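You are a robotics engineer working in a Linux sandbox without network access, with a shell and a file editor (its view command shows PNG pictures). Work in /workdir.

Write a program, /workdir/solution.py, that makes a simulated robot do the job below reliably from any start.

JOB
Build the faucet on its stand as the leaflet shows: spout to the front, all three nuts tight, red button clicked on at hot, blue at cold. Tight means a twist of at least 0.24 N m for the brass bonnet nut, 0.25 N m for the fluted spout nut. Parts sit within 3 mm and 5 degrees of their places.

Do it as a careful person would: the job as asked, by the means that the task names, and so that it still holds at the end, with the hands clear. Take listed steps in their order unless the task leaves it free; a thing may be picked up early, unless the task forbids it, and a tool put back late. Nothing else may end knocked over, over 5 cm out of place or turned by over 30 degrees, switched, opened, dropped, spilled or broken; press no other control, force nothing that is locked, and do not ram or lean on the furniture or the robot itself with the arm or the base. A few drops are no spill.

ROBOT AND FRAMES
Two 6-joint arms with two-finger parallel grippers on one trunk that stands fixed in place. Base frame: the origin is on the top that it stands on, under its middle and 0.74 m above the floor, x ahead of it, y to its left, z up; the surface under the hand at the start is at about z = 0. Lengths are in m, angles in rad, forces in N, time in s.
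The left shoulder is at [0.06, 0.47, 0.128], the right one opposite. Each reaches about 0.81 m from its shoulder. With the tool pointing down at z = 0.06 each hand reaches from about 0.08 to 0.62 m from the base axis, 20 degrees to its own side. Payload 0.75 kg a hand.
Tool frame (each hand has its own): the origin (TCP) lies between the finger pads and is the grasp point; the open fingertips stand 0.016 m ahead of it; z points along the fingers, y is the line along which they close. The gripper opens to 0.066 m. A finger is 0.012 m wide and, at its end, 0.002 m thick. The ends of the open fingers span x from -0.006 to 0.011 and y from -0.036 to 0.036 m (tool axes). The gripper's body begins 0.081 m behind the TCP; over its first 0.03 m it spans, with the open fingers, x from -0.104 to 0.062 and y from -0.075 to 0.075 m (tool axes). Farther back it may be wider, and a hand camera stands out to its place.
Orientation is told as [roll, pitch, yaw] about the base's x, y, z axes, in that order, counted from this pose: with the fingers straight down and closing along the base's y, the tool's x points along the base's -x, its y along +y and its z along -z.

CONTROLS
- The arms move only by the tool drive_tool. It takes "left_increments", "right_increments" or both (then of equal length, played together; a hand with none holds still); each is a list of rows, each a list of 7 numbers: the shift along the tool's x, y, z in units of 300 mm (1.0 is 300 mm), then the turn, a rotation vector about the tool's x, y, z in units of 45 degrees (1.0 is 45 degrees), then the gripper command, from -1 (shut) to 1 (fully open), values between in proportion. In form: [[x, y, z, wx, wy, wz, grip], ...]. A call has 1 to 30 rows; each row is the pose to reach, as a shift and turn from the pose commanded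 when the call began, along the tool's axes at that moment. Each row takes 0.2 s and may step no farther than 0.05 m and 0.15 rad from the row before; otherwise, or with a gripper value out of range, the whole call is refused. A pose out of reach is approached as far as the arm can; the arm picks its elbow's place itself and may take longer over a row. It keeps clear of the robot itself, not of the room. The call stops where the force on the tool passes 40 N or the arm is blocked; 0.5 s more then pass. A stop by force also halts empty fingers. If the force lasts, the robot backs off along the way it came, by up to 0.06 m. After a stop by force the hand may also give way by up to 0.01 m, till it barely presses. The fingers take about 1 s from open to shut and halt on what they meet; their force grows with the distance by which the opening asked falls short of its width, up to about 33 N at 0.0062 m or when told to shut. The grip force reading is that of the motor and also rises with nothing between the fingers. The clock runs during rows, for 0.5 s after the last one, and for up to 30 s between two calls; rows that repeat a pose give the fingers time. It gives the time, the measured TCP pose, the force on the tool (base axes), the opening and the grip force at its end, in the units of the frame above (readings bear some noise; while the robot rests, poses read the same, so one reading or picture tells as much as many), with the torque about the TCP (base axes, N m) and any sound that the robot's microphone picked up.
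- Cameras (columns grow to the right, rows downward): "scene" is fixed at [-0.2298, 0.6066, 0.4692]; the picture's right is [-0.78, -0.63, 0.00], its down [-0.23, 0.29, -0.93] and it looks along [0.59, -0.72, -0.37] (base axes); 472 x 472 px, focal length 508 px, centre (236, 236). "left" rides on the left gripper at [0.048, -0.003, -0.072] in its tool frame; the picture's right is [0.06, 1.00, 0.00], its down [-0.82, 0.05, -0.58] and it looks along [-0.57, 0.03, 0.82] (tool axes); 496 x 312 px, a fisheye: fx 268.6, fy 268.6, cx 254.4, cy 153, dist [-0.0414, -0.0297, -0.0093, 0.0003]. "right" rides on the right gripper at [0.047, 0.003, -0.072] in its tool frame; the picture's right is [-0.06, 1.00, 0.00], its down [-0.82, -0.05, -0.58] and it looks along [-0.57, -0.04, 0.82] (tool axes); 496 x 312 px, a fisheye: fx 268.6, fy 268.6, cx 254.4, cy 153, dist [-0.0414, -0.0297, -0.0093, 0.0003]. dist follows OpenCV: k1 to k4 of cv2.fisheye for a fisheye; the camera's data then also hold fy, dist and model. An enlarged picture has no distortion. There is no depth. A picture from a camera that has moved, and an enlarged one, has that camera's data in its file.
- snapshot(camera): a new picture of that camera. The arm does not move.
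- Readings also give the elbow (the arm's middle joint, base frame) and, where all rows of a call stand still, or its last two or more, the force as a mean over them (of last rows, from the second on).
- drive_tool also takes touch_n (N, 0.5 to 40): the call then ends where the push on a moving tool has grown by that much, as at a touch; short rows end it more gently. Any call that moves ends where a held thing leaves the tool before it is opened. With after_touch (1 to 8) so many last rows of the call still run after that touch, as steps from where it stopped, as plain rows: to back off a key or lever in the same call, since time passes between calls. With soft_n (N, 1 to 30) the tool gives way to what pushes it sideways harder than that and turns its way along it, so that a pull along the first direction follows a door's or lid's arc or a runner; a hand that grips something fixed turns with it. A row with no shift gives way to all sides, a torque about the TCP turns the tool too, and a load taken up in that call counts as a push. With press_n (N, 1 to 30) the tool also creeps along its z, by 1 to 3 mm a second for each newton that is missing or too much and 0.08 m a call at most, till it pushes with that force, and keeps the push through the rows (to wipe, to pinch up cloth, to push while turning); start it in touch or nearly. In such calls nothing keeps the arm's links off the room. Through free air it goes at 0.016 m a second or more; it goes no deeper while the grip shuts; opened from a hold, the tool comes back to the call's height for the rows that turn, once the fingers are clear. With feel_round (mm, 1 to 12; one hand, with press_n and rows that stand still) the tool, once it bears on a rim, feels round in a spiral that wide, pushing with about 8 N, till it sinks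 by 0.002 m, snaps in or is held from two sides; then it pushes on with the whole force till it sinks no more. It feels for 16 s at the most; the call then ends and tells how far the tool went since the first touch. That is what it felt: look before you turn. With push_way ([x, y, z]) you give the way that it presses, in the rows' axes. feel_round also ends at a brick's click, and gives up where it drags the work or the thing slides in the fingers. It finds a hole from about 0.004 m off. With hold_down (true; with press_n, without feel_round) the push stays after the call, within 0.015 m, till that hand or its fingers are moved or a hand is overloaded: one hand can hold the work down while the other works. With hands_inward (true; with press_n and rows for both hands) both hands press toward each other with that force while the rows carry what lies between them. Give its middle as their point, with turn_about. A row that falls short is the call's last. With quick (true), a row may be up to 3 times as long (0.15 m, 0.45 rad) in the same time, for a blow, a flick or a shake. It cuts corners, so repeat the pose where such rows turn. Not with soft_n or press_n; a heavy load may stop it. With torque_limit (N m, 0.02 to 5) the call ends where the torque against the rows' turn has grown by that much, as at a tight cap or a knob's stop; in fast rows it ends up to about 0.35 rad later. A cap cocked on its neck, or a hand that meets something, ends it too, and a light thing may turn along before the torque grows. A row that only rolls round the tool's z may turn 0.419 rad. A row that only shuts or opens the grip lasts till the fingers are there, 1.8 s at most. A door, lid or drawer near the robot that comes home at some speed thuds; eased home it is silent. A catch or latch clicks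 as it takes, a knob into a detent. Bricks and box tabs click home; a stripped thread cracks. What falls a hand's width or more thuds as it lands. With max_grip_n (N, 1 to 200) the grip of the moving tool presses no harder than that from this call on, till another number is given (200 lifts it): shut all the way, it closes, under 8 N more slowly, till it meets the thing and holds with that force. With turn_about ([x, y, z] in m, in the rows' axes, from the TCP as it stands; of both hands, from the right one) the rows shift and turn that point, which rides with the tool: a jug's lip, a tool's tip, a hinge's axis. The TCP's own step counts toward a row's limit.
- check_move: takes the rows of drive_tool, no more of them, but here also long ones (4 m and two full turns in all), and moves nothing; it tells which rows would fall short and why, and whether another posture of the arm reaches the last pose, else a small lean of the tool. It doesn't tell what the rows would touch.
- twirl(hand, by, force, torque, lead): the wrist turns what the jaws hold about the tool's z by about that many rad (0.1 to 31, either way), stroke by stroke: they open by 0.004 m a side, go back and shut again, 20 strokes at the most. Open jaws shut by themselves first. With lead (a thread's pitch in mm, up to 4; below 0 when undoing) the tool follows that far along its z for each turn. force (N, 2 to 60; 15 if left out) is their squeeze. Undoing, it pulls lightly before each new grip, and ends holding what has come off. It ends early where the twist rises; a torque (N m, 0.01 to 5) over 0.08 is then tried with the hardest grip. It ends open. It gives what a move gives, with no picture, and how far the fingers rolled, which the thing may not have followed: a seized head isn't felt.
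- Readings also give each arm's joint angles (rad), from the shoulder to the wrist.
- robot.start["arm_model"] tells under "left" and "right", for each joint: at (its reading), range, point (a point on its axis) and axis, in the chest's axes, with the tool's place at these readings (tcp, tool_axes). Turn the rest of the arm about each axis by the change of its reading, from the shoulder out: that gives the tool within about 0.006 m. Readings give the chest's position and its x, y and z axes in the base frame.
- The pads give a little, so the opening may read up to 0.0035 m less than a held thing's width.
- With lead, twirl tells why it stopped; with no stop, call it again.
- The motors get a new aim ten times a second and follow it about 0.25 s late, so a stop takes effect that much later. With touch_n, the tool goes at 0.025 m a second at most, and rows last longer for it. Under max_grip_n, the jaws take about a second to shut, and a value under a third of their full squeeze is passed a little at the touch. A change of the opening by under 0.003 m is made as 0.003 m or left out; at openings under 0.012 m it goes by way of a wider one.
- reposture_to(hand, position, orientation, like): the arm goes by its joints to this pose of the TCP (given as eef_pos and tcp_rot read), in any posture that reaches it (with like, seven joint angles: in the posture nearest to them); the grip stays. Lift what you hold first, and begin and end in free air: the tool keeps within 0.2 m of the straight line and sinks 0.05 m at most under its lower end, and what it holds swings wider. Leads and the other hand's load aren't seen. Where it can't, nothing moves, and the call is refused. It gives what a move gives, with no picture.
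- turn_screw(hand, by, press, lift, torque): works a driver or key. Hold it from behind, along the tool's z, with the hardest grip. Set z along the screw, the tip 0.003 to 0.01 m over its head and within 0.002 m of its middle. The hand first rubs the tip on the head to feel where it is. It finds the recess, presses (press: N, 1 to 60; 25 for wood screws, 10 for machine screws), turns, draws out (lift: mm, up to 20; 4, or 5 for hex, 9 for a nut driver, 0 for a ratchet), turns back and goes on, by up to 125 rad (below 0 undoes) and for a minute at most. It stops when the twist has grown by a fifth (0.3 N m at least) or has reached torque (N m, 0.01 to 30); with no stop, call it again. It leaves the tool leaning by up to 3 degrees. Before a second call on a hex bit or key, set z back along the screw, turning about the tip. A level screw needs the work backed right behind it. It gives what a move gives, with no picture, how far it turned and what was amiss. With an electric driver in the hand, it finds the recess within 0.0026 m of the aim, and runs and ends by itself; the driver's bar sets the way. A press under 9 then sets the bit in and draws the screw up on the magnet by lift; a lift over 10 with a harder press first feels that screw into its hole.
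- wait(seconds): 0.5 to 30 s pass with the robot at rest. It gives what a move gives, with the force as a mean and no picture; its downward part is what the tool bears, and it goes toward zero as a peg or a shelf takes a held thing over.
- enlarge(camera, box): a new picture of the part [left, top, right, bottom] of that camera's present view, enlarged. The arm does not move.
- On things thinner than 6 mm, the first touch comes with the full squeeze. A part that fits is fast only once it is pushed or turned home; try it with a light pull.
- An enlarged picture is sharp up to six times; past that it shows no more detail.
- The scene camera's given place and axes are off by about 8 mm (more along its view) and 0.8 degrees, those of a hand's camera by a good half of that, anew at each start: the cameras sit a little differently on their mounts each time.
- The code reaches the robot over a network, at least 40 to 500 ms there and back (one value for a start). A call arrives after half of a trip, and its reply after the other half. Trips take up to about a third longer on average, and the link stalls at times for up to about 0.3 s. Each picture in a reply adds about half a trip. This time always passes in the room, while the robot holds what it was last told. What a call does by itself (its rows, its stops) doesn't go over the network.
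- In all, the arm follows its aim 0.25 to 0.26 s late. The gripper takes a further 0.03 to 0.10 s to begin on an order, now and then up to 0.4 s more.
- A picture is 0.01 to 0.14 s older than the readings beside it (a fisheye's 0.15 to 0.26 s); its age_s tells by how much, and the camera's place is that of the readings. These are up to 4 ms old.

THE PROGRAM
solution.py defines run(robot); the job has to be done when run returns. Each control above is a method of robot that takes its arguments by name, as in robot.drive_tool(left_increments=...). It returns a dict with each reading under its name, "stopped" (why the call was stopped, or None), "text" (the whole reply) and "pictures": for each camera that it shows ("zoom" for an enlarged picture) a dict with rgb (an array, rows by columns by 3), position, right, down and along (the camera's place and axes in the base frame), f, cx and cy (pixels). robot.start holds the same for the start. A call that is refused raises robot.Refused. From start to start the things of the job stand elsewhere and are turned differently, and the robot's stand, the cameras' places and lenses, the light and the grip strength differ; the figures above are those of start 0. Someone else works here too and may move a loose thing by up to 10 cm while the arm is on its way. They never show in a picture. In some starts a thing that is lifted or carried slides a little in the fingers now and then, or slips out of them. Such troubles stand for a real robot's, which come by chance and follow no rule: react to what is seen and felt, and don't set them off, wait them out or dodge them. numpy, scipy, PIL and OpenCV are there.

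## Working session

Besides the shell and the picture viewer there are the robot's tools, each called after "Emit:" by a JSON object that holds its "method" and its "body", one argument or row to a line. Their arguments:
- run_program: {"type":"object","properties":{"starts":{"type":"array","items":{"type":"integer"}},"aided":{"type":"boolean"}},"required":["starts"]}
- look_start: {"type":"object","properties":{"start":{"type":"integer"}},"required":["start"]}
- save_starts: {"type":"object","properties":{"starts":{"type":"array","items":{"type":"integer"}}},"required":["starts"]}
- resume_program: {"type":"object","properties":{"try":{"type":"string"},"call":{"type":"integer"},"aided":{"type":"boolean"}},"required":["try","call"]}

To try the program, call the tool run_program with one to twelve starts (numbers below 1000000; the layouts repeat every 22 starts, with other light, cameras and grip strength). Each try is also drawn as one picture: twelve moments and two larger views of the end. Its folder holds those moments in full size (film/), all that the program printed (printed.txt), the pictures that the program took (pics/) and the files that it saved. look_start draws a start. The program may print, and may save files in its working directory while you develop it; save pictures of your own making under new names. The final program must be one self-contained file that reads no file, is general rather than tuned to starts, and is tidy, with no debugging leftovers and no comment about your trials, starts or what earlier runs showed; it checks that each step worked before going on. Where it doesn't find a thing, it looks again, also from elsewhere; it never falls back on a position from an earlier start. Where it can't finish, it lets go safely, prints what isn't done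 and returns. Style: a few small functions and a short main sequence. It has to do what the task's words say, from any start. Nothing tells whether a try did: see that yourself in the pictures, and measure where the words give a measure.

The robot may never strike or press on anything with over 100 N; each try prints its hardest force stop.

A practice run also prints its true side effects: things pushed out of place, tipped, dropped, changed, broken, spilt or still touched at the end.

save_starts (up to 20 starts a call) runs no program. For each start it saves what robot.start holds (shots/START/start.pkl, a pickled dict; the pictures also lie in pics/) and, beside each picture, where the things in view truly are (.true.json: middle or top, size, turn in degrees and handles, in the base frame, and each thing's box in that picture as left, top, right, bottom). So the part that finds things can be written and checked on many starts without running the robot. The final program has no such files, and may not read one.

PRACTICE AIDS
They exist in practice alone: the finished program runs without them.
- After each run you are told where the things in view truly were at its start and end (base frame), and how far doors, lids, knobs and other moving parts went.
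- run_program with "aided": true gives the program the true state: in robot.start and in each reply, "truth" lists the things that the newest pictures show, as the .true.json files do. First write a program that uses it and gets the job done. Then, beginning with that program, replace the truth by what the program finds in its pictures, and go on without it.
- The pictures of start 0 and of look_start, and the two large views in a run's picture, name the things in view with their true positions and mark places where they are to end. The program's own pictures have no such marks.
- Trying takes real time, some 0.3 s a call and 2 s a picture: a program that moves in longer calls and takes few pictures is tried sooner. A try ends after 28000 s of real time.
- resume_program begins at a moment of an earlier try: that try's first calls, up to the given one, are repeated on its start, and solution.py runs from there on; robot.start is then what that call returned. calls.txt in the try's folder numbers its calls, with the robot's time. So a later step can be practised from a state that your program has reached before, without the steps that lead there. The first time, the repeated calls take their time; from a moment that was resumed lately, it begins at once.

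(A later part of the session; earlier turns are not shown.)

```bash
cd /workdir; ./st 061_start75 9 50 190; ./st 061_start75 10 100 190
```

```text
== STEP 9 spout y=0 call 721 t=1108 17:59:33 cpu 36 rss 402
 plan spout left 12.1 (150.0 227.3 44.2 h-88 l15) -> (-150.6 52.9 26.6 h-60 l23)
 pre spout k036 (149.6 171.5 13.0 y91 t3.3) moved [-2.4 1.5 0. -1. ] c 0.49 TRUE d[0.7 0.6 1.4] z3 y-90 t3 slide [0.1 0. ]
 settle 1.5/-12.4 0.3/-4.1
 settle 1.0/-1.5
 reach [-1. 0. -1.5 0.1 0.4 -0.1] [4. -2.1 5.8]
 shut [-1.2 0.9 -5.8] w 15.3 f 32.5
 sink 4 3.2/2~2.4 1.0/5~1.0 1.0/9~1.0 1.0/12~1.1 [-0. -1.1]
 laid (-120.0 -1.2 5.1 y120 t11.5)
 plan spout right 3.4 (-123.8 7.4 51.7 h31 l12) -> (-0.1 1.0 109.0 h98 l4)
 pre spout k037 (-115.4 1.6 3.7 y117 t11.4) moved [4.6 2.8 0. -2.7] c 0.49 TRUE d[-8.9 -2.6 1.5] z-29 y-56 t11 slide [0.5 0.1]
 settle 0.8/-1.5
 settle 0.7/0.5
 reach [-0. 0.7 0.5 0. 0.2 -0.1] [0.7 2.8 4.9]
 shut [-0. 0.7 0.1] w 39.3 f 33.5
 held spout k038 (0.5 -1.1 137.2 y-174 t0.7) moved [0.1 -0.2 -0. -1.5] c 0.51 TRUE d[0.2 -11.2 0.2] z136 y15 t1 slide [0.2 -0.5]
 settle 0.3/-4.3
 sink 4 7.8/4~0.1 -0.1/3~0.4 -5.6/2~0.8 [0.5 0.7]
 sink 4 43.8/3 36.8/2 .. 2.4/3 0.8/11 0.7/16 0.6/16 [0.2 0.2]
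== STEP 10 seal ring y=0 call 777 t=1208 18:02:21 cpu 40 rss 402
 plan seal ring right 3.0 (150.9 -315.5 33.5 h30 l4) -> (0.7 0.7 131.0 h45 l4)
 pre seal ring k039 (152.1 -315.0 20.0 y-0 t0.0) moved [2.1 1. 0. -0. ] c 0.31 TRUE d[-2.1 -0. -0. ] z20 y0 t0 slide [0.2 -0.5]
 settle 0.2/0.7
 settle 0.8/0.3 0.5/-1.0
 reach [0.1 0.5 -1. -0.1 -0.1 0.2] [-14.6 -2.7 -0.1]
 shut [0.2 0.9 -1.1] w 39.1 f 0.0
 up 24 -2.7/-7~1.1 6.4/-6~2.1 [1.9 0.8]
 held seal ring k040 (154.1 -314.1 30.3 y-0 t0.7) moved [0.5 0.3 0. -0. ] c 0.29 TRUE d[-2.1 0.1 0.7] z30 y0 t1 slide [0.2 -0.5]
 held seal ring k041 (152.7 -314.8 68.1 y-0 t0.6) moved [0. -0. 0. -0.] c 0.31 TRUE d[-1.7 -0.2 -0.1] z68 y0 t1 slide [0.2 -0.5]
 held seal ring k042 (0.4 -0.9 138.3 y15 t0.3) moved [0.1 -0.1 0. -0. ] c 0.30 TRUE d[-1.4 -0.1 0.7] z139 y15 t0 slide [0.2 -0.3]
 settle 0.4/-0.7
 sink 4 12.0/4~0.8 7.2/5~0.9 4.1/3~0.8 2.0/4~0.5 0.6/5~0.1 -4.9/3~0.9 [-0.6 -0.6]
 settle 0.7/-3.9
 other? 0.28 -> 0.36 [1. 1.1 0. 24. -14.6 0.3]
 pre seal ring k043 (1.0 1.1 112.0 y-3 t28.1) moved [1. 1.1 0. 0.3] c 0.36 TRUE d[-2.5 -0.3 2.2] z104 y14 t24 slide [0.2 -0.1]
 TROUBLE the seal ring is not on its post
 settle 1.0/0.4 0.5/-1.7
 other? 0.24 -> 0.33 [1.2 1.2 -0. 20.4 -16.9 0.6]
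 pre seal ring k044 (1.2 1.2 112.0 y-2 t26.5) moved [1.2 1.2 -0. 0.6] c 0.33 TRUE d[-2.6 -0.5 2.2] z104 y14 t24 slide [0.2 0.1]
 plan seal ring right 8.5 (-1.1 -0.6 125.5 h61 l19) -> (-133.2 93.1 13.3 h60 l8)
 pre seal ring k045 (1.6 2.0 112.0 y-2 t26.5) moved [0.4 0.8 0. 0. ] c 0.34 TRUE d[-3.1 -1.3 2.2] z104 y14 t24 slide [0.2 -0. ]
 settle 0.2/1.4 0.6/0.4
 settle 0.5/0.5
 reach [0.2 0.4 0.5 -0.2 0.2 -0.2] [1.2 1.3 5.7]
 shut [-0.1 0.5 0.1] w 37.8 f 2.8
 up 24 -2.9/-3~0.8 3.6/-8~1.1 [0. 1.1]
 held seal ring k046 (2.0 2.7 119.6 y-3 t27.4) moved [0.4 -0.2 0. 0. ] c 0.27 TRUE d[-3.4 -2. 2.6] z110 y16 t27 slide [0.2 -0. ]
 #837 drive_tool: stopped in row 12 (right hand): the held thing left the tool
 TROUBLE the right hand was stopped: stopped in row 12 (right hand): the held thing left the tool
 restate [0.8 -0. 0.4 0.1 -0.1 -0. ] [2.2 4. 2.3] True
 settle 1.5/-1.3 0.9/0.2 0.7/-1.4
 other? 0.23 -> 0.31 [0.6 0.7 -0. 27.2 -12.4 0.6]
 pre seal ring k047 (0.6 0.7 112.0 y-2 t29.9) moved [0.6 0.7 -0. 0.6] c 0.31 TRUE d[-1.2 -0.8 2.3] z101 y18 t30 slide [0.3 0.1]
 plan seal ring right 9.2 (-0.9 -3.3 124.8 h60 l26) -> (-135.0 92.7 13.2 h90 l4)
 pre seal ring k048 (1.9 2.4 112.0 y-2 t29.9) moved [1.3 1.7 0. 0. ] c 0.26 TRUE d[-2.5 -2.5 2.3] z101 y18 t30 slide [0.2 0.1]
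 settle 0.9/1.6 0.4/-0.9
 settle 0.5/1.1 1.3/-0.8 1.5/0.3 0.7/1.3 0.6/-1.4 0.5/-0.3 0.7/0.5 0.4/0.2
 reach [-0.4 -0.1 0.2 0.1 0.1 0.1] [3. 3.2 0. ]
 shut [-0.3 -0.1 0.4] w 37.4 f 7.9
 up 24 -1.5/-6~0.3 0.9/-8~0.4 3.6/-7~0.4 [-0.4 -0.2]
 other? 0.18 -> 0.27 [0.1 -0. 0. 18.3 -5.7 -0.5]
 held seal ring k049 (1.7 2.4 119.6 y-8 t48.8) moved [0.1 -0. 0. -0.5] c 0.27 TRUE d[-2.2 -3. 3.1] z109 y18 t30 slide [0.2 0.1]
 plan seal ring right 8.8 (1.1 -2.1 124.7 h38 l26) -> (-135.0 92.7 13.2 h90 l4)
 pre seal ring k050 (1.7 2.0 112.0 y7 t29.9) moved [-0.2 -0.4 -0. 0. ] c 0.28 TRUE d[-2.3 -3.1 2.3] z102 y18 t31 slide [0.1 0. ]
 settle 0.7/-0.0
 settle 1.0/0.4 0.3/-1.1
 reach [-0.2 -0.3 -1.1 -0.4 -0. 0.3] [-6.1 -5.5 0.2]
 shut [0.8 -1. -0.6] w 38.6 f 6.0
 up 24 -3.4/-6~1.1 3.7/-8~0.7 [0.7 -0.1]
 other? 0.22 -> 0.26 [-1.1 -1.3 -0. 6.1 13.6 -1.6]
 held seal ring k051 (0.2 2.7 119.5 y6 t30.6) moved [-2.4 0.7 -0. 0. ] c 0.22 TRUE d[-0.8 -2.8 1.8] z109 y21 t31 slide [0.1 0. ]
 #890 drive_tool: stopped in row 12 (right hand): the held thing left the tool
 TROUBLE the right hand was stopped: stopped in row 12 (right hand): the held thing left the tool
 restate [0. 0.2 0.7 0.2 -0.1 -0.1] [3.2 3.2 2. ] True
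 settle 0.8/-0.9 1.1/-1.1 0.3/-0.1
 other? 0.15 -> 0.32 [-1.1 1.1 0. -19. -32.2 1.9]
 pre seal ring k052 (-1.1 1.1 112.0 y8 t37.4) moved [-1.1 1.1 0. 1.9] c 0.32 TRUE d[-0.9 0.3 2.4] z98 y21 t38 slide [0.2 -0.2]
 plan seal ring left 16.1 (-6.6 4.3 123.5 h-28 l37) -> (-133.1 90.0 13.0 h-0 l0)
 pre seal ring k053 (3.8 -1.8 112.0 y8 t37.4) moved [4.9 -2.9 0. -0. ] c 0.26 TRUE d[-5.8 3.2 2.4] z98 y21 t38 slide [-0.2 -0.1]
 settle 0.1/-0.3
 settle 0.7/0.9 1.0/-1.2 0.6/0.1 0.9/0.6 0.0/-0.4
 reach [-0. 0. -0.4 -0. -0. -0.1] [8.8 -19.1 -1.3]
 shut [-1.4 0.3 0.5] w 38.4 f 5.1
 up 24 0.8/-4~1.0 4.0/-6~1.2 [-1. -0.7]
 other? 0.14 -> 0.22 [-1.7 -0.1 0. -14.5 -7.1 -0.6]
 held seal ring k054 (2.9 -2.6 120.0 y8 t37.5) moved [-1.2 0.6 0. 0. ] c 0.14 TRUE d[-4.8 3. 2.4] z107 y21 t37 slide [-0.2 -0.1]
 plan seal ring left 11.9 (-2.8 1.6 123.3 h-54 l41) -> (-135.0 103.9 13.5 h-90 l4)
 pre seal ring k055 (2.5 -2.8 112.0 y19 t37.4) moved [-1.3 -1. 0. -0. ] c 0.25 TRUE d[-4.4 4.2 2.4] z98 y22 t37 slide [-0.1 -0.3]
 settle 0.5/0.7
 settle 1.0/0.7 0.4/-0.7
 reach [-0.3 0.2 -0.7 0.2 0.1 -0.1] [0.9 -4.4 -5.3]
 shut [-0.9 -0.1 0. ] w 38.9 f 6.4
 up 24 -3.5/-8~0.8 7.5/-8~1.2 [0.4 -1.1]
 held seal ring k056 (3.5 -3.0 123.5 y19 t38.2) moved [0.1 1.5 0. -0. ] c 0.20 TRUE d[-5.4 3.4 0.9] z109 y22 t35 slide [-0.1 -0.3]
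 plan seal ring left 13.6 (-4.0 0.7 123.3 h-41 l41) -> (-135.0 103.9 13.5 h-90 l4)
 pre seal ring k057 (3.3 -1.7 112.0 y28 t37.4) moved [0.8 1.2 0. 0. ] c 0.27 TRUE d[-5.2 2.1 2.4] z100 y23 t33 slide [-0.1 -0.1]
 settle 0.2/-0.5
 settle 0.7/0.1 0.5/-0.8
 reach [-0.2 0.4 -0.8 0.3 -0.1 -0. ] [-5.7 16.7 -1.9]
 shut [-0.9 -1. -1.1] w 37.8 f 1.4
 up 24 -1.4/-6~0.7 -0.0/-8~0.7 12.9/-8~1.3 [0.6 -1.2]
 held seal ring k058 (5.6 -4.0 128.9 y29 t38.3) moved [1.6 -0.8 -0. 0. ] c 0.21 TRUE d[-6.5 4.4 2.5] z116 y25 t32 slide [-0.1 -0.1]
 other? 0.22 -> 0.25 [-1.2 0.1 0. 1.3 2.4 7. ]
 held seal ring k059 (6.4 -1.9 168.0 y29 t38.6) moved [1. 0.4 0. 0. ] c 0.22 TRUE d[-7.3 3.3 2.4] z155 y25 t32 slide [-0.1 -0.1]
 held seal ring k060 (-132.3 106.6 13.8 y-30 t0.6) moved [0.1 0.5 -0. 0. ] c 0.17 TRUE d[0.3 4.4 5.2] z16 y-23 t8 slide [-0.1 -0.1]
 TROUBLE the seal ring is not in the fingers
 settle 0.7/-0.1
 other? 0.14 -> 0.19 [0.3 -0.5 -0. 12.9 -12.6 1.5]
 pre seal ring k061 (0.5 0.3 112.0 y0 t0.0) moved [0.5 0.3 -0. 0. ] c 0.14 TRUE d[-0.5 0.7 -56. ] z56 y44 t1 slide [0.2 -0. ]
 settle 0.2/0.5
 sink 4 19.8/4 18.7/4 13.7/-3 11.2/5 9.4/6 8.0/5 [-0.2 0.1]
 proud 8.0
 settle 1.2/0.5 0.2/-0.1
 sink 4 21.9/4 14.0/4 .. 4.3/4 1.6/3 0.1/4 -2.0/8 [-0.5 0.1]
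 proud -2.0
 plan seal ring right 2.6 (-129.0 113.6 17.3 h60 l0) -> (1.3 1.3 134.8 h45 l0)
 pre seal ring k076 (-129.1 112.6 -0.0 y0 t0.0) moved [0.9 0.6 -0. 0. ] c 0.29 TRUE d[-0.9 0.4 0. ] z0 y-24 t0 slide [0.6 0.1]
 settle 0.5/-1.0
 settle 1.2/-0.7 2.2/1.9 0.6/-1.0 0.2/-0.6
```

```bash
cd /workdir; cat src/b_shapes.py; ./st 061_start75 10 140 190 | tail -40; ./st 061_start75 11 60 190
```

```text
# ---------------------------------------------------------------- the parts' shapes

def circle(radius, height, count=6):
    angles = np.arange(count) * 2 * np.pi / count
    return np.c_[radius * np.cos(angles), radius * np.sin(angles), np.full(count, height)]


class Solid:
    """A solid of revolution. Its profile (r, z in mm) runs outward, up, and back in; frame places its axis.

    Smooth corners of the profile show only against the background, plain ones not at all.
    """

    def __init__(self, *profile, frame=np.eye(4), smooth=(), plain=()):
        self.profile, self.frame, self.smooth, self.plain = np.array(profile) * MM, frame, smooth, plain
        self.normals = unit(np.roll(self.profile, -1, 0) - self.profile)[:, ::-1] * [1, -1]
        self.section = np.zeros((400, 200), np.uint8)
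        cv2.fillPoly(self.section, [(np.array(profile) * 4).round().astype(np.int32) + [0, 1]], 1)
        self.section[:, 1:] = cv2.erode(self.section, np.ones((3, 3), np.uint8))[:, 1:]

    def holds(self, points):
        x, y, z = np.moveaxis(placed(invert(self.frame), points) * (4 / MM), -1, 0)
        return self.section[np.clip(z + 1.5, 0, 399).astype(int), np.minimum(np.hypot(x, y) + 0.5, 199).astype(int)] > 0

    def skin(self):
        """Points all over its surface."""
        profile = np.vstack([self.profile, *(points for points, _ in segments(self.profile, 3 * MM))])
        return placed(self.frame, np.vstack([circle(r, z, int(r / (0.4 * MM)) + 1) for r, z in profile]))

    def lines(self, eye, spacing):
        """Its rims and flanks as seen from the eye."""
        eye = placed(invert(self.frame), eye)
        distance, lines = max(np.hypot(*eye[:2]), MM), []
        for k, (r, z) in enumerate(self.profile):
            if r == 0 or k in self.plain:
                continue
            out = circle(1, 0, int(2 * np.pi * r / spacing))
            before, after = (nr * (out @ eye - r) + nz * (eye[2] - z) > 0 for nr, nz in self.normals[[k - 1, k]])
            out = out[(before != after) | (before & (k not in self.smooth))]
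            lines.append((out * r + z * UP, np.cross(UP, out)))
            (nr, nz), (r1, z1) = self.normals[k], self.profile[(k + 1) % len(self.profile)]
            cosine = (r - nz * (eye[2] - z) / nr) / distance if nr > 0.05 else 1
            for angle in (bearing(eye) + sign * np.arccos(cosine) for sign in (1, -1) if abs(cosine) < 1):
                out = np.array([np.cos(angle), np.sin(angle), 0])
                lines += segments([out * r + z * UP, out * r1 + z1 * UP], spacing)
        return [(placed(self.frame, points), along @ self.frame[:3, :3].T, 0) for points, along in lines]


class Shape:
    """Solids, broken lines and unseen bulk (mm), with the origin in the middle of the part's foot."""

    def __init__(self, *solids, wires=(), bulk=()):
        self.solids, self.wires = solids, [np.array(wire) * MM for wire in wires]
        self.cloud = np.vstack([*(solid.skin() for solid in solids), *self.wires, np.reshape(bulk, (-1, 3)) * MM])
        self.size = np.linalg.norm(self.cloud, axis=1).max()
        self.round = len(solids) == 1 and not wires

    def outline(self, eye, spacing=1.2 * MM):
        lines = [(points, along, 0) for wire in self.wires for points, along in segments(wire, spacing)]
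        lines = joined(lines + [line for solid in self.solids for line in solid.lines(eye, spacing)])
        rays = lines[0][:, None] + unit(eye - lines[0])[:, None] * np.geomspace(0.7 * MM, 60 * MM, 24)[:, None]
        hidden = np.any([solid.holds(rays).any(1) for solid in self.solids], 0)
        return [column[~hidden] for column in lines]


def match(view, shape, place, shifts, turns, slack=0.5 * MM):
    """The shape's pose that suits the view best, within the shifts and turns from place, and how clearly it shows there."""
    def clarity(at, shifts):
        points, along, _ = shape.outline(placed(invert(at), view.eye))
        agreeing, seen = view.agreement(placed(at, points), along @ at[:3, :3].T, shifts, slack)
        return agreeing / np.maximum(seen, 0.3)

    scores = np.array([clarity(nudged(place, np.r_[0, 0, 0, vector]), shifts) - 0.05 * np.linalg.norm(vector) for vector in turns])
    scores -= 0.06 * np.linalg.norm(shifts, axis=1) / abs(shifts).max()
    best_turn, best_shift = np.unravel_index(scores.argmax(), scores.shape)
    place = nudged(place, np.r_[shifts[best_shift], turns[best_turn]])
    pixels = view.f * slack / np.linalg.norm(place[:3, 3] - view.eye)
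    doubt = spread([0.01 * MM] * 3, [0.02 if shape.size > 0.1 else 1e-4] * 3)
    doubt[:3, :3] += shifts.T @ shifts / len(shifts)
    doubt[3:, 3:] += turns.T @ turns / len(turns)
    step, _, _ = fit(view, shape.outline, lambda more: invert(nudged(place, more)) @ view.camera, doubt, farthest=2 * pixels + 1)
    place = nudged(place, step)
    return place, clarity(place, np.zeros((1, 3)))[0]


@lru_cache(None)
def rough_outline(shape, direction):
    return shape.outline(0.25 * unit(np.array(direction)), 2.2 * MM)[:2]


def hexagon(flats, height):
    return circle(flats / np.sqrt(3), height)[np.arange(7) % 6]


def arm_of_cross(k):
    frame = pose(11 * MM * UP, turn(k * np.pi / 2 * UP) @ turn([0, np.pi / 2, 0]))
    return Solid((0, 9), (4, 10), (3.5, 19), (6, 25), (6, 28), (3.5, 31), (0, 31), frame=frame, smooth=range(7))


def rod(start, end, radius):
    """A round rod between two points (x, z)."""
    run = np.subtract(end, start)
    frame = pose(np.insert(start, 1, 0) * MM, turn([0, np.arctan2(*run), 0]))
    return Solid((0, 0), (radius, 0), (radius, np.hypot(*run)), (0, np.hypot(*run)), frame=frame, smooth=[1], plain=[2])


def hole_of_plate(y):
    return Solid((13.7, 11.5), (20, 11.5), (20, 14), (13.7, 14), frame=pose((0, y, 0)), plain=(0, 1, 2))


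PLATE = Shape(*map(hole_of_plate, (HOT, MIDDLE, COLD)),
              bulk=[(x, y, z) for x in range(-28, 29, 2) for y in range(-130, 131, 2) for z in (0, 14) if np.hypot(x, max(abs(y) - 102, 0)) <= 28])
SIDE_POST = Shape(Solid((0, 0), (13, 0), (13, 28.5), (12, 31.5), (9.7, 31.5), (9.7, 2), (0, 2), smooth=[2]))
MIDDLE_POST = Shape(Solid((0, 0), (13, 0), (13, 73.7), (12, 76.7), (7.4, 76.7), (7.4, 52), (0, 52), smooth=[2]))
STEM = Shape(Solid((0, 0), (4, 0), (4, 17), (3, 20), (0, 20), smooth=[2], plain=[1]))
CARTRIDGE = Shape(Solid((0, 0), (9, 0), (9, 23), (12, 23), (12, 27), (4, 27), (4, 67), (3, 70), (0, 70), smooth=[6]))
GASKET = Shape(Solid((4.6, 0), (12.5, 0), (12.5, 2.5), (4.6, 2.5)))
BONNET = Shape(Solid((13, 0), (16, 0), (16, 20), (14.4, 22), (4.7, 22), (4.7, 18.5), (13, 18.5), plain=(0, 1, 2, 3, 6)),
               wires=[hexagon(32, 0), hexagon(32, 20), hexagon(29.2, 22), *zip(hexagon(32, 0)[1:], hexagon(32, 20)[1:])])
DOME = Shape(Solid((0, 0), (26.3, 0), (26.3, 2), (24.2, 4), (23.8, 24), (22.7, 30), (19.5, 34.2), (15, 36.5), (4.9, 38), (4.9, 30), (0, 30),
                   smooth=(4, 5, 6, 7), plain=[9]))
HANDLE = Shape(Solid((4.3, 0), (10.5, 0), (10.5, 18), (8.8, 20), (4.3, 20)), *map(arm_of_cross, range(4)))
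RING = Shape(Solid((13.5, 0), (19.5, 0), (19.5, 3.3), (18.8, 4), (13.5, 4), smooth=[2]))
DIVERTER = Shape(Solid((0, 0), (6.5, 0), (6.5, 9), (4, 9), (4, 18), (6.5, 18), (6.5, 35), (5.5, 36), (0, 36), smooth=[6]))
CAP = Shape(Solid((0, 0), (19.1, 0), (19.1, 20), (17.9, 23.3), (11, 28), (0, 29), smooth=(2, 4)))
BUTTON = Shape(Solid((0, 0), (10.4, 0), (10.4, 9.2), (9.8, 11.6), (0, 13.8), smooth=[2]))
HUB = Solid((13.7, 0), (20, 0), (20, 40), (18, 42), (13.7, 42), plain=[0])
SPOUT = Shape(HUB, rod((19, 20), (48, 22), 7.8), rod((48, 22), (132, 62), 7.8), rod((132, 62), (150, 61), 7.8), rod((160, 28), (160, 46), 10))
 held seal ring k059 (6.4 -1.9 168.0 y29 t38.6) moved [1. 0.4 0. 0. ] c 0.22 TRUE d[-7.3 3.3 2.4] z155 y25 t32 slide [-0.1 -0.1]
 held seal ring k060 (-132.3 106.6 13.8 y-30 t0.6) moved [0.1 0.5 -0. 0. ] c 0.17 TRUE d[0.3 4.4 5.2] z16 y-23 t8 slide [-0.1 -0.1]
 TROUBLE the seal ring is not in the fingers
 settle 0.7/-0.1
 other? 0.14 -> 0.19 [0.3 -0.5 -0. 12.9 -12.6 1.5]
 pre seal ring k061 (0.5 0.3 112.0 y0 t0.0) moved [0.5 0.3 -0. 0. ] c 0.14 TRUE d[-0.5 0.7 -56. ] z56 y44 t1 slide [0.2 -0. ]
 settle 0.2/0.5
 sink 4 19.8/4 18.7/4 13.7/-3 11.2/5 9.4/6 8.0/5 [-0.2 0.1]
 proud 8.0
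 settle 1.2/0.5 0.2/-0.1
 sink 4 21.9/4 14.0/4 .. 4.3/4 1.6/3 0.1/4 -2.0/8 [-0.5 0.1]
 proud -2.0
 plan seal ring right 2.6 (-129.0 113.6 17.3 h60 l0) -> (1.3 1.3 134.8 h45 l0)
 pre seal ring k076 (-129.1 112.6 -0.0 y0 t0.0) moved [0.9 0.6 -0. 0. ] c 0.29 TRUE d[-0.9 0.4 0. ] z0 y-24 t0 slide [0.6 0.1]
 settle 0.5/-1.0
 settle 1.2/-0.7 2.2/1.9 0.6/-1.0 0.2/-0.6
 sink 4 -0.8/12 -0.8/16 [-0.1 -0.1]
 reach [-0.3 -0.5 -0.8 -0.1 -0. 0.1] [-2.5 -4.6 -1.9]
 shut [-1.5 0.2 -1. ] w 37.4 f 0.7
 up 24 -0.1/-5~1.4 0.9/-5~1.5 7.8/-6~1.3 [-0.2 1.3]
 other? 0.24 -> 0.28 [0.9 1.4 -2.8 0. -0. -0. ]
 held seal ring k077 (-129.4 114.2 11.8 y-0 t0.2) moved [-0.4 -0.2 -0. -0. ] c 0.24 TRUE d[0.4 0.8 0.2] z12 y-23 t0 slide [0.6 0.1]
 other? 0.30 -> 0.33 [1.3 1.5 -2.8 0. -0. 0. ]
 held seal ring k078 (-129.2 111.0 44.1 y-0 t0.7) moved [0.6 -0.4 -0. -0. ] c 0.30 TRUE d[-0.8 0.9 -0.1] z44 y-23 t1 slide [0.6 0.1]
 other? 0.23 -> 0.30 [0.6 1.2 -2.8 0. -0. 0. ]
 held seal ring k079 (0.6 -2.5 134.6 y-15 t0.3) moved [-1.1 -0. 0. 0. ] c 0.23 TRUE d[0.4 1.5 -1.6] z133 y-38 t0 slide [0.2 -0.1]
 settle 1.3/-1.1 0.9/-1.0 0.9/0.1 0.8/0.2 0.4/0.5
 sink 4 14.1/-2~0.7 13.8/4~0.5 10.6/5~0.8 7.4/0~1.1 7.4/4~1.1 [0. -1.1]
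 #1069 drive_tool: stopped in row 5 (right hand): the held thing left the tool
 TROUBLE the right hand was stopped: stopped in row 5 (right hand): the held thing left the tool
 restate [-0.3 -0.1 2.1 0.1 0. -0. ] [-10.1 -12.6 -9. ] True
 settle 1.0/3.6 0.2/-1.9
 other? 0.15 -> 0.18 [0.3 0.2 0. 26.7 -13.2 0.8]
 pre seal ring k080 (-0.1 0.1 112.0 y-0 t0.0) moved [-0.1 0.1 0. -0. ] c 0.15 TRUE d[1. 1.9 2. ] z100 y-25 t35 slide [0.2 0.1]
 settle 1.2/-2.0 0.3/-2.2
 sink 4 19.0/2 17.9/10 17.7/16 [1.1 -0.9]
 proud 17.7
 settle 0.9/-1.5 0.8/0.4 0.6/0.7
 sink 4 26.8/5 22.3/5 .. 7.0/5 6.0/4 2.1/11 0.6/10 [3.2 -0.8]
 proud 0.6
== STEP 11 spout nut y=0 call 1112 t=1700 18:14:03 cpu 72 rss 402
 plan spout nut right 1.6 (111.8 -180.5 36.0 h-15 l0) -> (1.3 1.3 136.3 h45 l0)
 pre spout nut k081 (110.0 -180.0 12.0 y0 t0.0) moved [0. 0. 0. 0.] c -0.00 TRUE none slide [0.2 -0.4]
 TROUBLE the spout nut is not where it was
 plan spout nut right 2.7 (140.0 -124.1 36.0 h90 l0) -> (1.3 1.3 136.3 h45 l0)
 pre spout nut k096 (141.9 -126.0 12.0 y0 t0.0) moved [1.9 -0. -0. 0. ] c 0.38 TRUE none slide [0.6 0.2]
 settle 0.4/-2.1
 settle 0.2/-0.0
 reach [-0.2 0.1 -0. -0. 0. -0.2] [2.7 0.8 4.2]
 shut [-0.4 0.2 -1.2] w 38.2 f 33.1
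 held spout nut k097 (-0.5 -0.1 134.1 y-45 t0.1) moved [-0.2 -0. 0. -0. ] c 0.34 TRUE none slide [0.2 -0. ]
 settle 0.3/-0.1
 sink 4 15.6/-0~0.3 11.7/3~0.7 8.8/10~0.6 7.7/1~0.6 [-0.6 0.1]
 settle 0.5/1.8 0.2/-0.9
 sink 4 5.6/4~0.3 5.2/14~0.5 [0.5 -0.2]
 settle 0.6/-1.7 0.4/-1.7
 sink 4 5.2/10~0.1 5.2/14~0.0 [0. 0.]
 settle 0.8/0.7 0.4/0.0
 sink 4 5.7/9~0.5 5.7/13~0.4 [-0.4 -0. ]
 settle 1.5/1.1 0.9/0.8 0.5/1.1 0.7/-1.6 0.4/-1.6
 sink 4 5.4/9~0.3 5.5/9~0.3 [0.2 0.2]
 settle 0.5/-0.5
 sink 4 5.4/7~0.5 5.4/9~0.6 [0. -0.6]
 settle 1.0/2.6 0.6/0.5 0.4/0.5
 sink 4 7.3/3~0.5 5.4/4~0.5 5.2/14~0.5 [-0.4 -0.3]
 settle 0.6/2.2 0.3/1.7 0.9/-0.3 0.5/0.4
 sink 4 5.4/12~0.2 5.4/11~0.2 5.4/10~0.3 [0.3 0.1]
 TROUBLE the spout nut does not find its way on
 sink 4 6.3/4~1.8 2.6/4~1.4 -0.8/3~0.7 -1.6/10~0.9 -2.5/14~1.1 [0.2 1.1]
 laid (-134.7 91.2 -2.5 y0 t0.3)
 plan spout nut right 0.3 (-133.5 93.8 24.0 h75 l0) -> (1.3 1.3 136.3 h45 l0)
 pre spout nut k112 (-134.9 91.2 -0.0 y0 t0.0) moved [-0.9 -0.8 -0. 0. ] c 0.34 TRUE none slide [0.5 0.1]
 settle 1.6/-1.1 1.1/-1.2
 settle 1.2/0.5
 reach [1. -0.7 0.5 -0.1 0.1 -0.2] [1.3 3.6 4.9]
 shut [0.9 -0.7 -0.2] w 37.6 f 33.0
 held spout nut k113 (0.8 -1.4 136.2 y-30 t0.2) moved [-0.4 -0.3 -0. 0. ] c 0.32 TRUE none slide [0.2 -0.1]
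 settle 0.6/-1.3 0.5/-1.2
 sink 4 13.9/1~0.5 11.5/4~0.5 8.2/2~0.4 7.5/9~0.3 7.3/13~0.2 [-0. 0.2]
 settle 0.8/0.2 0.6/0.1
 sink 4 7.1/10~0.2 7.1/11~0.1 [-0.1 -0.1]
 settle 0.5/0.2
 sink 4 7.0/9~0.5 7.0/13~0.5 [-0.4 0.4]
 settle 1.4/0.0 0.7/0.2 0.7/-0.0 0.1/0.1
 sink 4 6.9/12~0.3 6.9/5~0.3 [0.1 -0.3]
 settle 0.4/0.1
 sink 4 7.0/3~0.4 6.9/13~0.3 [-0.3 0.1]
 settle 0.7/0.0 0.3/0.1
 sink 4 7.0/6~0.2 7.0/4~0.3 [0.3 -0.1]
 settle 1.2/0.5 1.1/-0.2 0.5/-0.0
 sink 4 6.8/10~0.5 6.8/15~0.5 [0.5 -0.2]
 settle 2.0/-0.2 0.7/-0.2 1.2/-0.3 0.5/-0.2
 sink 4 6.7/11~0.5 6.7/10~0.4 [0.2 0.4]
 TROUBLE the spout nut does not find its way on
 sink 4 7.4/2~1.7 3.5/2~0.9 -0.2/6~0.7 -0.4/10~0.8 -0.5/18~1.0 [0.4 0.9]
 laid (-134.5 90.9 -0.5 y0 t0.1)
 plan spout nut right 0.3 (-133.5 93.8 24.0 h75 l0) -> (1.3 1.3 136.3 h45 l0)
 pre spout nut k128 (-134.4 92.0 0.0 y-0 t0.0) moved [-0.4 0. 0. -0. ] c 0.34 TRUE none slide [0.5 0. ]
 settle 0.2/-1.0
 settle 0.8/-1.0
```

```bash
cd /workdir; cat src/a_geometry.py; cat dev.py
```

```text
"""Builds the faucet on its stand with two arms, guided by the hand cameras and by touch."""
from contextlib import suppress
from dataclasses import dataclass, replace
from functools import lru_cache

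import cv2
import numpy as np
from scipy.ndimage import gaussian_filter1d
from scipy.optimize import linprog
from scipy.spatial.transform import Rotation

cv2.setNumThreads(1)
MM, DEGREE = 0.001, np.pi / 180
BACK, LEFT, UP = np.eye(3)


class Trouble(Exception):
    """A step did not work out."""


# ---------------------------------------------------------------- poses

def turn(vector):
    return cv2.Rodrigues(np.asarray(vector, float))[0]


def pose(position=(0, 0, 0), rotation=np.eye(3)):
    matrix = np.eye(4)
    matrix[:3, :3], matrix[:3, 3] = rotation, position
    return matrix


def nudged(matrix, step):
    """The pose shifted by step[:3] and turned by step[3:] about its own origin."""
    return pose(matrix[:3, 3] + step[:3], turn(step[3:]) @ matrix[:3, :3])


def gap(a, b):
    """The step that nudges pose a into pose b."""
    return np.r_[b[:3, 3] - a[:3, 3], Rotation.from_matrix(b[:3, :3] @ a[:3, :3].T).as_rotvec()]


def raised(matrix, height):
    return pose(matrix[:3, 3] + height * UP, matrix[:3, :3])


def placed(matrix, points):
    return points @ matrix[:3, :3].T + matrix[:3, 3]


def pointing(yaw, lean=0.0):
    """Tool axes with the camera facing along yaw and the fingers leaning out that way."""
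    return turn(yaw * UP) @ turn([0, -lean, 0]) @ np.diag([-1.0, 1.0, -1.0])


def upright(x, y, z, yaw=0.0):
    return pose((x, y, z), turn(yaw * UP))


def bearing(vector):
    return np.arctan2(vector[1], vector[0])


def wrapped(angle, period=2 * np.pi):
    return (angle + period / 2) % period - period / 2


def tilt(matrix):
    """The angle between a pose's z axis and the vertical."""
    return np.arccos(np.clip(matrix[2, 2], -1, 1))


def lattice(reach, step, *axes):
    """Shifts along the axes, up to reach either way."""
    ticks = np.arange(-round(reach / step), round(reach / step) + 1) * step
    return np.stack(np.meshgrid(*[ticks] * len(axes)), -1).reshape(-1, len(axes)) @ np.array(axes, float)


def invert(matrix):
    return pose(-matrix[:3, 3] @ matrix[:3, :3], matrix[:3, :3].T)


def spread(*deviations):
    """A covariance from standard deviations."""
    return np.diag(np.hstack(deviations) ** 2.0)


def unit(vectors):
    return vectors / (np.linalg.norm(vectors, axis=-1, keepdims=True) + 1e-12)


def slopes(function, size, step=1e-5):
    """Value and Jacobian of a vector function at zero."""
    value = function(np.zeros(size))
    return value, np.stack([(function(e * step) - value) / step for e in np.eye(size)], -1)


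# ---------------------------------------------------------------- pictures

def camera_pose(picture):
    axes = np.array([picture['right'], picture['down'], picture['along']]).T
    return pose(picture['position'], Rotation.from_matrix(axes).as_matrix())


class View:
    """An undistorted picture with its camera's pose in the kit's frame."""

    def __init__(self, picture, camera, fingers=()):
        self.rgb = picture['rgb'].astype(np.float32)
        self.f, self.centre = picture['f'], np.array([picture['cx'], picture['cy']]) - 0.5
        self.camera, self.grains = camera, {}
        self.clear = np.zeros(self.rgb.shape[:2], np.uint8)
        self.clear[3:-3, 3:-3] = 1
        for corners in fingers:
            hull = cv2.convexHull(self.pixels(corners, np.eye(4)).round().astype(np.int32))
            cv2.fillConvexPoly(self.clear, hull, 0)

    @property
    def eye(self):
        return self.camera[:3, 3]

    def pixels(self, points, camera=None):
        camera = self.camera if camera is None else camera
        local = (points - camera[:3, 3]) @ camera[:3, :3]
        return np.clip(self.centre + self.f * local[..., :2] / np.maximum(local[..., 2:], 1e-4), -2e4, 2e4)

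    def colours(self, pixels):
        return cv2.remap(self.rgb, pixels.astype(np.float32), None, cv2.INTER_LINEAR, borderMode=cv2.BORDER_REPLICATE)

    def shows(self, pixels):
        x, y = np.clip(pixels.round().astype(int), 0, np.array(self.clear.shape[::-1]) - 1).T
        return self.clear[y, x].T > 0

    def trace(self, points, along, camera=None):
        """An outline's pixels and its normals there."""
        at = self.pixels(points, camera)
        run = unit(self.pixels(points + 1e-5 * along, camera) - at)
        return at, run[..., ::-1] * [-1, 1]

    def grain(self, blur):
        """How clearly an edge runs through each pixel, as a vector at twice its normal's angle."""
        if blur not in self.grains:
            smooth = cv2.GaussianBlur(self.rgb, None, 0.7)
            dx, dy = (cv2.Sobel(smooth, -1, *order, scale=1 / 8) for order in ((1, 0), (0, 1)))
            grain = np.dstack([(dx * dx - dy * dy).sum(2), 2 * (dx * dy).sum(2)]) * self.clear[..., None]
            grain /= (dx * dx + dy * dy).sum(2, keepdims=True) + 40
            self.grains[blur] = np.dstack([cv2.GaussianBlur(grain, None, blur), self.clear])
        return self.grains[blur]

    def agreement(self, points, along, shifts, slack):
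        """For each shift of an outline: how much of it runs along edges (within about slack), and how much is in view."""
        middle, axes = shifts.mean(0), self.camera[:3, :3]
        _, normal = self.trace(points + middle, along)
        a, b = (shifts @ axes).astype(np.float32), ((points - self.eye) @ axes).astype(np.float32)
        scale = np.float32(self.f) / np.maximum(a[:, 2:] + b[:, 2], np.float32(MM))
        x, y = ((a[:, k:k + 1] + b[:, k]) * scale + np.float32(self.centre[k]) for k in (0, 1))
        blur = max(0.6, round(2 * slack * float(np.median(scale[0]))) / 2)
        weights = np.zeros((len(points), 3, 2), np.float32)
        weights[:, 0, 0], weights[:, 1, 0], weights[:, 2, 1] = normal[:, 0] ** 2 - normal[:, 1] ** 2, 2 * normal.prod(1), 1
        grain = cv2.remap(self.grain(blur), x, y, cv2.INTER_LINEAR)
        return (grain.reshape(len(shifts), -1) @ weights.reshape(-1, 2)).T / len(points)

    def edges(self, at, normal, tint, reach):
        """How far along each normal the strongest edge lies, and its strength.

        An outline runs anticlockwise round what it bounds; tint weighs the colours so that this is
        the brighter side, or is zero where any change of colour will do.
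        """
        offsets = np.arange(-np.ceil(reach.max()) - 2, np.ceil(reach.max()) + 2.1, 0.5)
        across = at[:, None] + offsets[:, None] * normal[:, None]
        change = -2 * gaussian_filter1d(self.colours(across), 1.6, axis=1, order=1)
        score = np.where(tint.any(1)[:, None], (change * tint[:, None]).sum(2), np.linalg.norm(change, axis=2))
        peaks = (score >= np.roll(score, 1, 1)) & (score > np.roll(score, -1, 1)) & (abs(offsets) <= reach[:, None])
        merit = np.where(peaks & self.shows(across), score * np.exp(-(offsets / reach[:, None]) ** 2), 0)
        best, rows = np.clip(merit.argmax(1), 1, len(offsets) - 2), np.arange(len(at))
        before, peak, after = (score[rows, best + k] for k in (-1, 0, 1))
        offset = offsets[best] + np.clip(0.25 * (before - after) / np.minimum(before - 2 * peak + after, -1e-6), -0.5, 0.5)
        return offset, np.where(merit[rows, best] > 0, peak, 0)


def fit(view, outline, camera_at, doubt, farthest=45, bent=lambda points, step: points):
    """Lays an outline onto the view's edges.

    camera_at(step) is the camera's pose in the outline's frame, bent(points, step) tells where the outline's points then lie,
    and doubt is the covariance of step.
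    Gives the step, the information that the edges hold about it, and the share of them that fit.
    """
    prior, step = np.linalg.inv(doubt), np.zeros(len(doubt))
    for narrowing in (1, 1, 0.6, 0.35, 0.2, 0.1, 0.05, 0):
        camera = camera_at(step)
        lines = outline(camera[:3, 3])
        seen = view.shows(view.pixels(lines[0], camera))
        if seen.sum() < 15:
            return 0 * step, 0 * doubt, 0.0
        points, along, tint = (column[seen] for column in lines)
        at, normal = view.trace(bent(points, step), along, camera)
        _, jacobian = slopes(lambda more: (view.pixels(bent(points, step + more), camera_at(step + more)) * normal).sum(1), len(step))
        reach = 2 + np.minimum(3 * np.sqrt(((jacobian @ doubt) * jacobian).sum(1)), farthest) * narrowing
        offset, strength = view.edges(at, normal, tint, reach)
        more = 0 * step
        for _ in range(8):
            trust = 3 * (strength > 7) / (1 + (3 * (jacobian @ more - offset) / reach) ** 2) ** 2
            information = (jacobian.T * trust) @ jacobian
            more = np.linalg.solve(information + prior, (jacobian.T * trust) @ offset - prior @ step)
        step = step + more
    return step, information, np.mean((strength > 7) & (abs(offset) < 0.8))


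def segments(corners, spacing):
    """Points and direction along each stretch of a broken line."""
    for a, b in zip(corners, corners[1:]):
        count = int(np.linalg.norm(b - a) / spacing) + 1
        yield a + (np.arange(count)[:, None] + 0.5) / count * (b - a), unit(b - a)


def joined(lines):
    """Points, directions and tints of several lines as one outline."""
    return [np.vstack([np.broadcast_to(line[k], line[0].shape) for line in lines]).astype(float) for k in range(3)]


# ---------------------------------------------------------------- the board and the stand
# The kit's frame: origin on the bench under the middle of the stand, x to the back, y toward HOT.
# The stand may slide a little on the board; the frame goes with the stand.

BOARD_TOP, STAND_TOP = 12 * MM, 42.5 * MM
BOARD = np.array([-87.4, 177.3, -350, 350]) * MM
STAND = np.array([-55.05, 55.05, -150.1, 150.1]) * MM
HOT, MIDDLE, COLD = 101.6 * MM, 0.0, -101.6 * MM
STAND_BEVEL = 2.5 * MM
LABELS = ((np.array([-51.7, -33.3, 76.5, 126.8]) * MM, STAND_TOP, (1, -1, 0)),
          (np.array([-51.7, -33.3, -126.8, -76.5]) * MM, STAND_TOP, (-1, 0, 1)),
          (np.array([-87.3, -63.5, -325.5, -205.2]) * MM, BOARD_TOP, (-0.3, 0.3, 1)))


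def sides(rectangle, height):
    """Points, direction and outward normal of each side of a level rectangle."""
    x0, x1, y0, y1 = rectangle
    corners = np.c_[[x0, x1, x1, x0, x0], [y0, y0, y1, y1, y0], [height] * 5]
    return [(points, along, np.cross(along, UP)) for points, along in segments(corners, 4 * MM)]


def kit_outline(eye):
    """The edges of board, stand and labels as seen from the eye: points, directions and tints."""
    lines = []
    for points, along, out in sides(BOARD, BOARD_TOP):
        lines.append((points * [1, 1, (eye - points[0]) @ out < 0], along, (1, 0, -1)))
    for points, along, out in sides(STAND, STAND_TOP):
        beyond, above = (eye - points[0]) @ out, eye[2] - STAND_TOP
        if beyond < 0:
            lines.append((points + STAND_BEVEL * (unit(out * above - UP * beyond) - out - UP), along, (-1, 0, 1)))
    lines += [(points, along, tint) for rectangle, height, tint in LABELS for points, along, _ in sides(rectangle, height)]
    return joined(lines)


def slid(x, y, yaw):
    return upright(x, y, 0, yaw)


def with_board_slid(points, slide):
    return np.where(points[:, 2:] < 2 * BOARD_TOP, placed(slid(*slide), points), points)


def overhead(view, xs, ys, height):
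    """The picture laid out on a level plane, and where it shows that plane."""
    pixels = view.pixels(np.stack(np.broadcast_arrays(xs[:, None], ys[None], height), -1))
    return view.colours(pixels), view.shows(pixels)


def find_kit(view):
    """The kit's rough pose in the frame of the view's camera pose, by the look of the stand; or None."""
    cell = 4 * MM
    xs, ys = np.arange(0, 0.7, cell), np.arange(-0.5, 0.5, cell)
    rgb, shown = overhead(view, xs, ys, STAND_TOP)
    chroma = np.dstack([rgb[..., 0] - rgb[..., 2], rgb[..., 0] - rgb[..., 1]]) / (rgb.sum(2, keepdims=True) + 30)
    chroma = (chroma * shown[..., None]).astype(np.float32)
    grid = np.stack(np.meshgrid(*[np.arange(-45, 46) * cell] * 2, indexing='ij'), -1)
    best = (0.45, None)
    for yaw in np.radians(np.arange(-180, 180, 4)):
        x, y = (grid @ turn(yaw * UP)[:2, :2]).transpose(2, 0, 1)
        pattern = np.zeros((*x.shape, 2), np.float32)
        for (x0, x1, y0, y1), colour in ((BOARD * 2, (-0.15, -0.08)), (BOARD, (0.2, 0.08)), (STAND, (0, 0)),
                                         (LABELS[0][0], (0.3, 0.3)), (LABELS[1][0], (-0.3, -0.1))):
            pattern[(x0 < x) & (x < x1) & (y0 < y) & (y < y1)] = colour
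        _, score, _, (column, row) = cv2.minMaxLoc(cv2.matchTemplate(chroma, pattern, cv2.TM_CCOEFF_NORMED))
        if score > best[0]:
            best = (score, pose((xs[row + 45], ys[column + 45], 0), turn(yaw * UP)))
    return best[1]


# ---- development aids
import pickle, time, os, resource
np.set_printoptions(precision=2, suppress=True, linewidth=200)
_LOG = open('dev.log', 'w') if __name__ != 'lib' else None
def log(*a):
    print(*a, file=_LOG, flush=True)
_N = [0]
def keep(view, tag, **kw):
    _N[0] += 1
    name = 'k%03d_%s' % (_N[0], tag.replace(' ', ''))
    cv2.imwrite(name + '.png', view.rgb[..., ::-1].astype(np.uint8))
    pickle.dump(dict(f=view.f, centre=view.centre, camera=view.camera, clear=np.packbits(view.clear), **kw), open(name + '.pkl', 'wb'))
    return name
def mm(step):
    return np.r_[step[:3] * 1000, np.degrees(step[3:])].round(1)
def brief(p):
    return '(%.1f %.1f %.1f y%.0f t%.1f)' % (*p[:3, 3] * 1000, np.degrees(bearing(p[:, 0] if p[2, 2] > 0.5 else p[:, 2])), np.degrees(tilt(p)))
def brieft(p):
    return '(%.1f %.1f %.1f h%.0f l%.0f)' % (*p[:3, 3] * 1000, np.degrees(bearing(-p[:, 0])), 180 - np.degrees(tilt(p)))

class Spy:
    """Counts calls, logs texts."""
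    def __init__(self, robot, n=0):
        self._r, self.n, self.start, self.Refused, self.truth, self.x0 = robot, n, robot.start, robot.Refused, robot.start.get('truth'), None
    def __getattr__(self, name):
        f = getattr(self._r, name)
        def call(**kw):
            r = f(**kw); self.n += 1
            if r.get('truth'): self.truth = r['truth']
            extra = [l for l in r['text'].split('\n') if not l.startswith(('time', 'left_', 'right_', 'chest', 'truth', 'stops so far', 'left joints allow', 'right joints allow')) and name != 'enlarge']
            if extra: log('   #%d %s:' % (self.n, name), ' | '.join(extra)[:400])
            return r
        return call
def draw(view, shape, place):
    cam = invert(place) @ view.camera
    px = view.pixels(shape.outline(cam[:3, 3])[0], cam)
    im = np.ascontiguousarray(view.rgb.astype(np.uint8)[..., ::-1])
    for p in px[view.shows(px)]: cv2.circle(im, tuple(int(t) for t in np.round(p * 8)), 8, (0, 255, 0), -1, cv2.LINE_AA, 3)
    return im
def keep_fit(view, tag, shape, place, **kw):
    name = keep(view, tag, place=place, **kw); cv2.imwrite('o' + name[1:] + '.jpg', draw(view, shape, place)[::-1, ::-1]); return name[:4]

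_NAMES = {'deck plate': 'plate', 'seal ring': 'seal ring', 'red button': 'red', 'blue button': 'blue', 'spout': 'swing', 'spout nut': 'spout nut', 'bonnet nut': 'bonnet'}
def truth(robot, tag, place):
    """The true pose of the nearest such thing, relative to place."""
    if not getattr(robot, 'truth', None): return ''
    name = tag.split(' ', 1)[1]
    things = robot.truth['things'] if isinstance(robot.truth, dict) else robot.truth
    for t in things:
        if 'plate' in t['name'] and robot.x0 is None: robot.x0 = 0.289 if t['centre'][0] < 0.46 else 0.389
    if robot.x0 is None: return ''
    c = [t for t in things if _NAMES.get(name, name) in t['name']]
    if not c: return 'TRUE none'
    k = next(k for k in KINDS if k.name == name)
    mid = placed(place, (k.shape.cloud.min(0) + k.shape.cloud.max(0)) / 2)
    t = min(c, key=lambda t: np.linalg.norm(np.array(t['centre']) - [robot.x0, -0.08, 0] - mid))
    return 'TRUE d%s z%.0f y%.0f t%.0f' % (((np.array(t['centre']) - [robot.x0, -0.08, 0] - mid) * 1000).round(1), t['foot_top_z'][0] * 1000, t['yaw'] + 90, t['tilt'])

def checkpoint(bench, step):
    i = next(i for i, s in enumerate(STEPS) if s is step); robot = bench.hands[0].robot
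    log('== STEP %d %s y=%.0f call %d t=%.0f %s cpu %.0f rss %.0f' % (i, step.kind.name, step.y * 1000, robot.n, max(h.reply['time'] for h in bench.hands), time.strftime('%H:%M:%S'), time.process_time(), resource.getrusage(0).ru_maxrss / 1024))
    parts = lambda ps: [(p.kind.name, p.place) for p in ps]
    hands = [{k: ({a: b for a, b in v.items() if a != 'pictures'} if k == 'reply' else v) for k, v in h.__dict__.items() if k not in ('robot', 'chain', 'grip')} for h in bench.hands]
    pickle.dump(dict(hands=hands, chains=[h.chain.__dict__ for h in bench.hands], loose=parts(bench.loose), fitted=parts(bench.fitted), clutter=bench.clutter.astype(np.float16), busy=bench.busy and bench.busy.side, n=robot.n, x0=robot.x0), open('cp%02d.pkl' % i, 'wb'))

def restore(robot, path):
    d = pickle.load(open(path, 'rb')); robot = Spy(robot, d['n']); robot.x0 = d['x0']
    bench = Bench.__new__(Bench); hands = []
    for hd, cd in zip(d['hands'], d['chains']):
        h = Hand.__new__(Hand); h.__dict__.update(hd); h.grip = None; h.robot = robot; h.chain = Chain.__new__(Chain); h.chain.__dict__.update(cd); hands.append(h)
    kinds = {k.name: k for k in KINDS}
    bench.hands, bench.clutter = tuple(hands), d['clutter'].astype(float)
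    bench.loose, bench.fitted = ([Part(kinds[n], p) for n, p in d[key]] for key in ('loose', 'fitted'))
    bench.busy = next((h for h in hands if h.side == d['busy']), None)
    return bench

_TRACE = open('trace.log', 'w') if __name__ != 'lib' else None
_RAW = open('raw.pkl', 'wb') if __name__ != 'lib' else None
def trace_call(h, batch):
    t = h.tool
    print('#%d %s rows %d' % (h.robot.n, h.side[0], len(batch)), brieft(t), 'F', h.force.round(0), 'w %.1f/%.1f' % (h.width / MM, h.opening / MM), 'lag', ((batch[-1] - h.angles) * 1000).round(0), 'bias', (h.bias * 1000).round(0), 'dq', ((h.angles - getattr(h, '_q', h.angles)) * 1000).round(0), file=_TRACE, flush=True)
    pickle.dump(dict(n=h.robot.n, side=h.side, before=getattr(h, '_q', h.angles), order0=h.order, batch=np.array(batch), angles=h.angles, force=h.force, bias=h.bias, load=h.load and h.load.kind.name, stopped=h.reply['stopped']), _RAW); _RAW.flush()
    h._q = h.angles

def resume(path, first, last):
    def run(robot):
        bench = restore(robot, '/workdir/runs/%s/cp%02d.pkl' % (path, first))
        for step in STEPS[first:last + 1]:
            checkpoint(bench, step); do_step(bench, step)
            for part, earlier in zip(bench.fitted, STEPS):
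                if part.kind is MAY_TURN.get(step.kind): set_straight(bench, part, earlier)
        bench.park()
    return run

# surveys of parallel tries take turns, to keep within this machine's memory
import fcntl, ctypes
_init, _clutter = Survey.__init__, Survey.clutter
def _locked_init(self, views):
    self._lock = open('/tmp/survey%d.lock' % (os.getpid() % 2), 'w'); fcntl.flock(self._lock, fcntl.LOCK_EX); _init(self, views)
def _locked_clutter(self):
    out = _clutter(self)
    for v in self.views: v.grains.clear()
    self.tones = None; ctypes.CDLL('libc.so.6').malloc_trim(0); self._lock.close()
    return out
Survey.__init__, Survey.clutter = _locked_init, _locked_clutter

OFFSET, PEEK = np.zeros(6), False
def true_of(robot, name, near):
    things = robot.truth['things'] if isinstance(robot.truth, dict) else robot.truth
    c = [t for t in things if name in t['name']]
    if not c: return None
    t = min(c, key=lambda t: np.linalg.norm(np.array(t['centre']) - [robot.x0, -0.08, 0] - near))
    return ((np.array(t['centre']) - [robot.x0, -0.08, 0] - near * [1, 1, 0]) * 1000).round(1), 'yaw', t['yaw'], 'tilt', t['tilt']
def peek(hand, part):
    if not PEEK or not hand.robot.truth or part.kind is not seal_ring: return
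    at = part.place[:3, 3] * [1, 1, 0] + 0.115 * UP
    log('   peek', keep(hand.close_up(at + RING.cloud, 8 * MM), 'peek')[:4], true_of(hand.robot, 'ring', at), brieft(hand.tool))
```

```bash
cd /workdir; ./mo 4 400 061_start76:049+,050+ 061_start75:042+,043+ 061_start75:080+,097+ >/dev/null; cp v/a.png v/b.png; ls runs/061_start77/film | head -20
```

```text
00_0s.png
01_49s.png
02_150s.png
03_255s.png
04_395s.png
05_607s.png
06_949s.png
07_1168s.png
08_1447s.png
09_1797s.png
10_2463s.png
11_2751s.png
```

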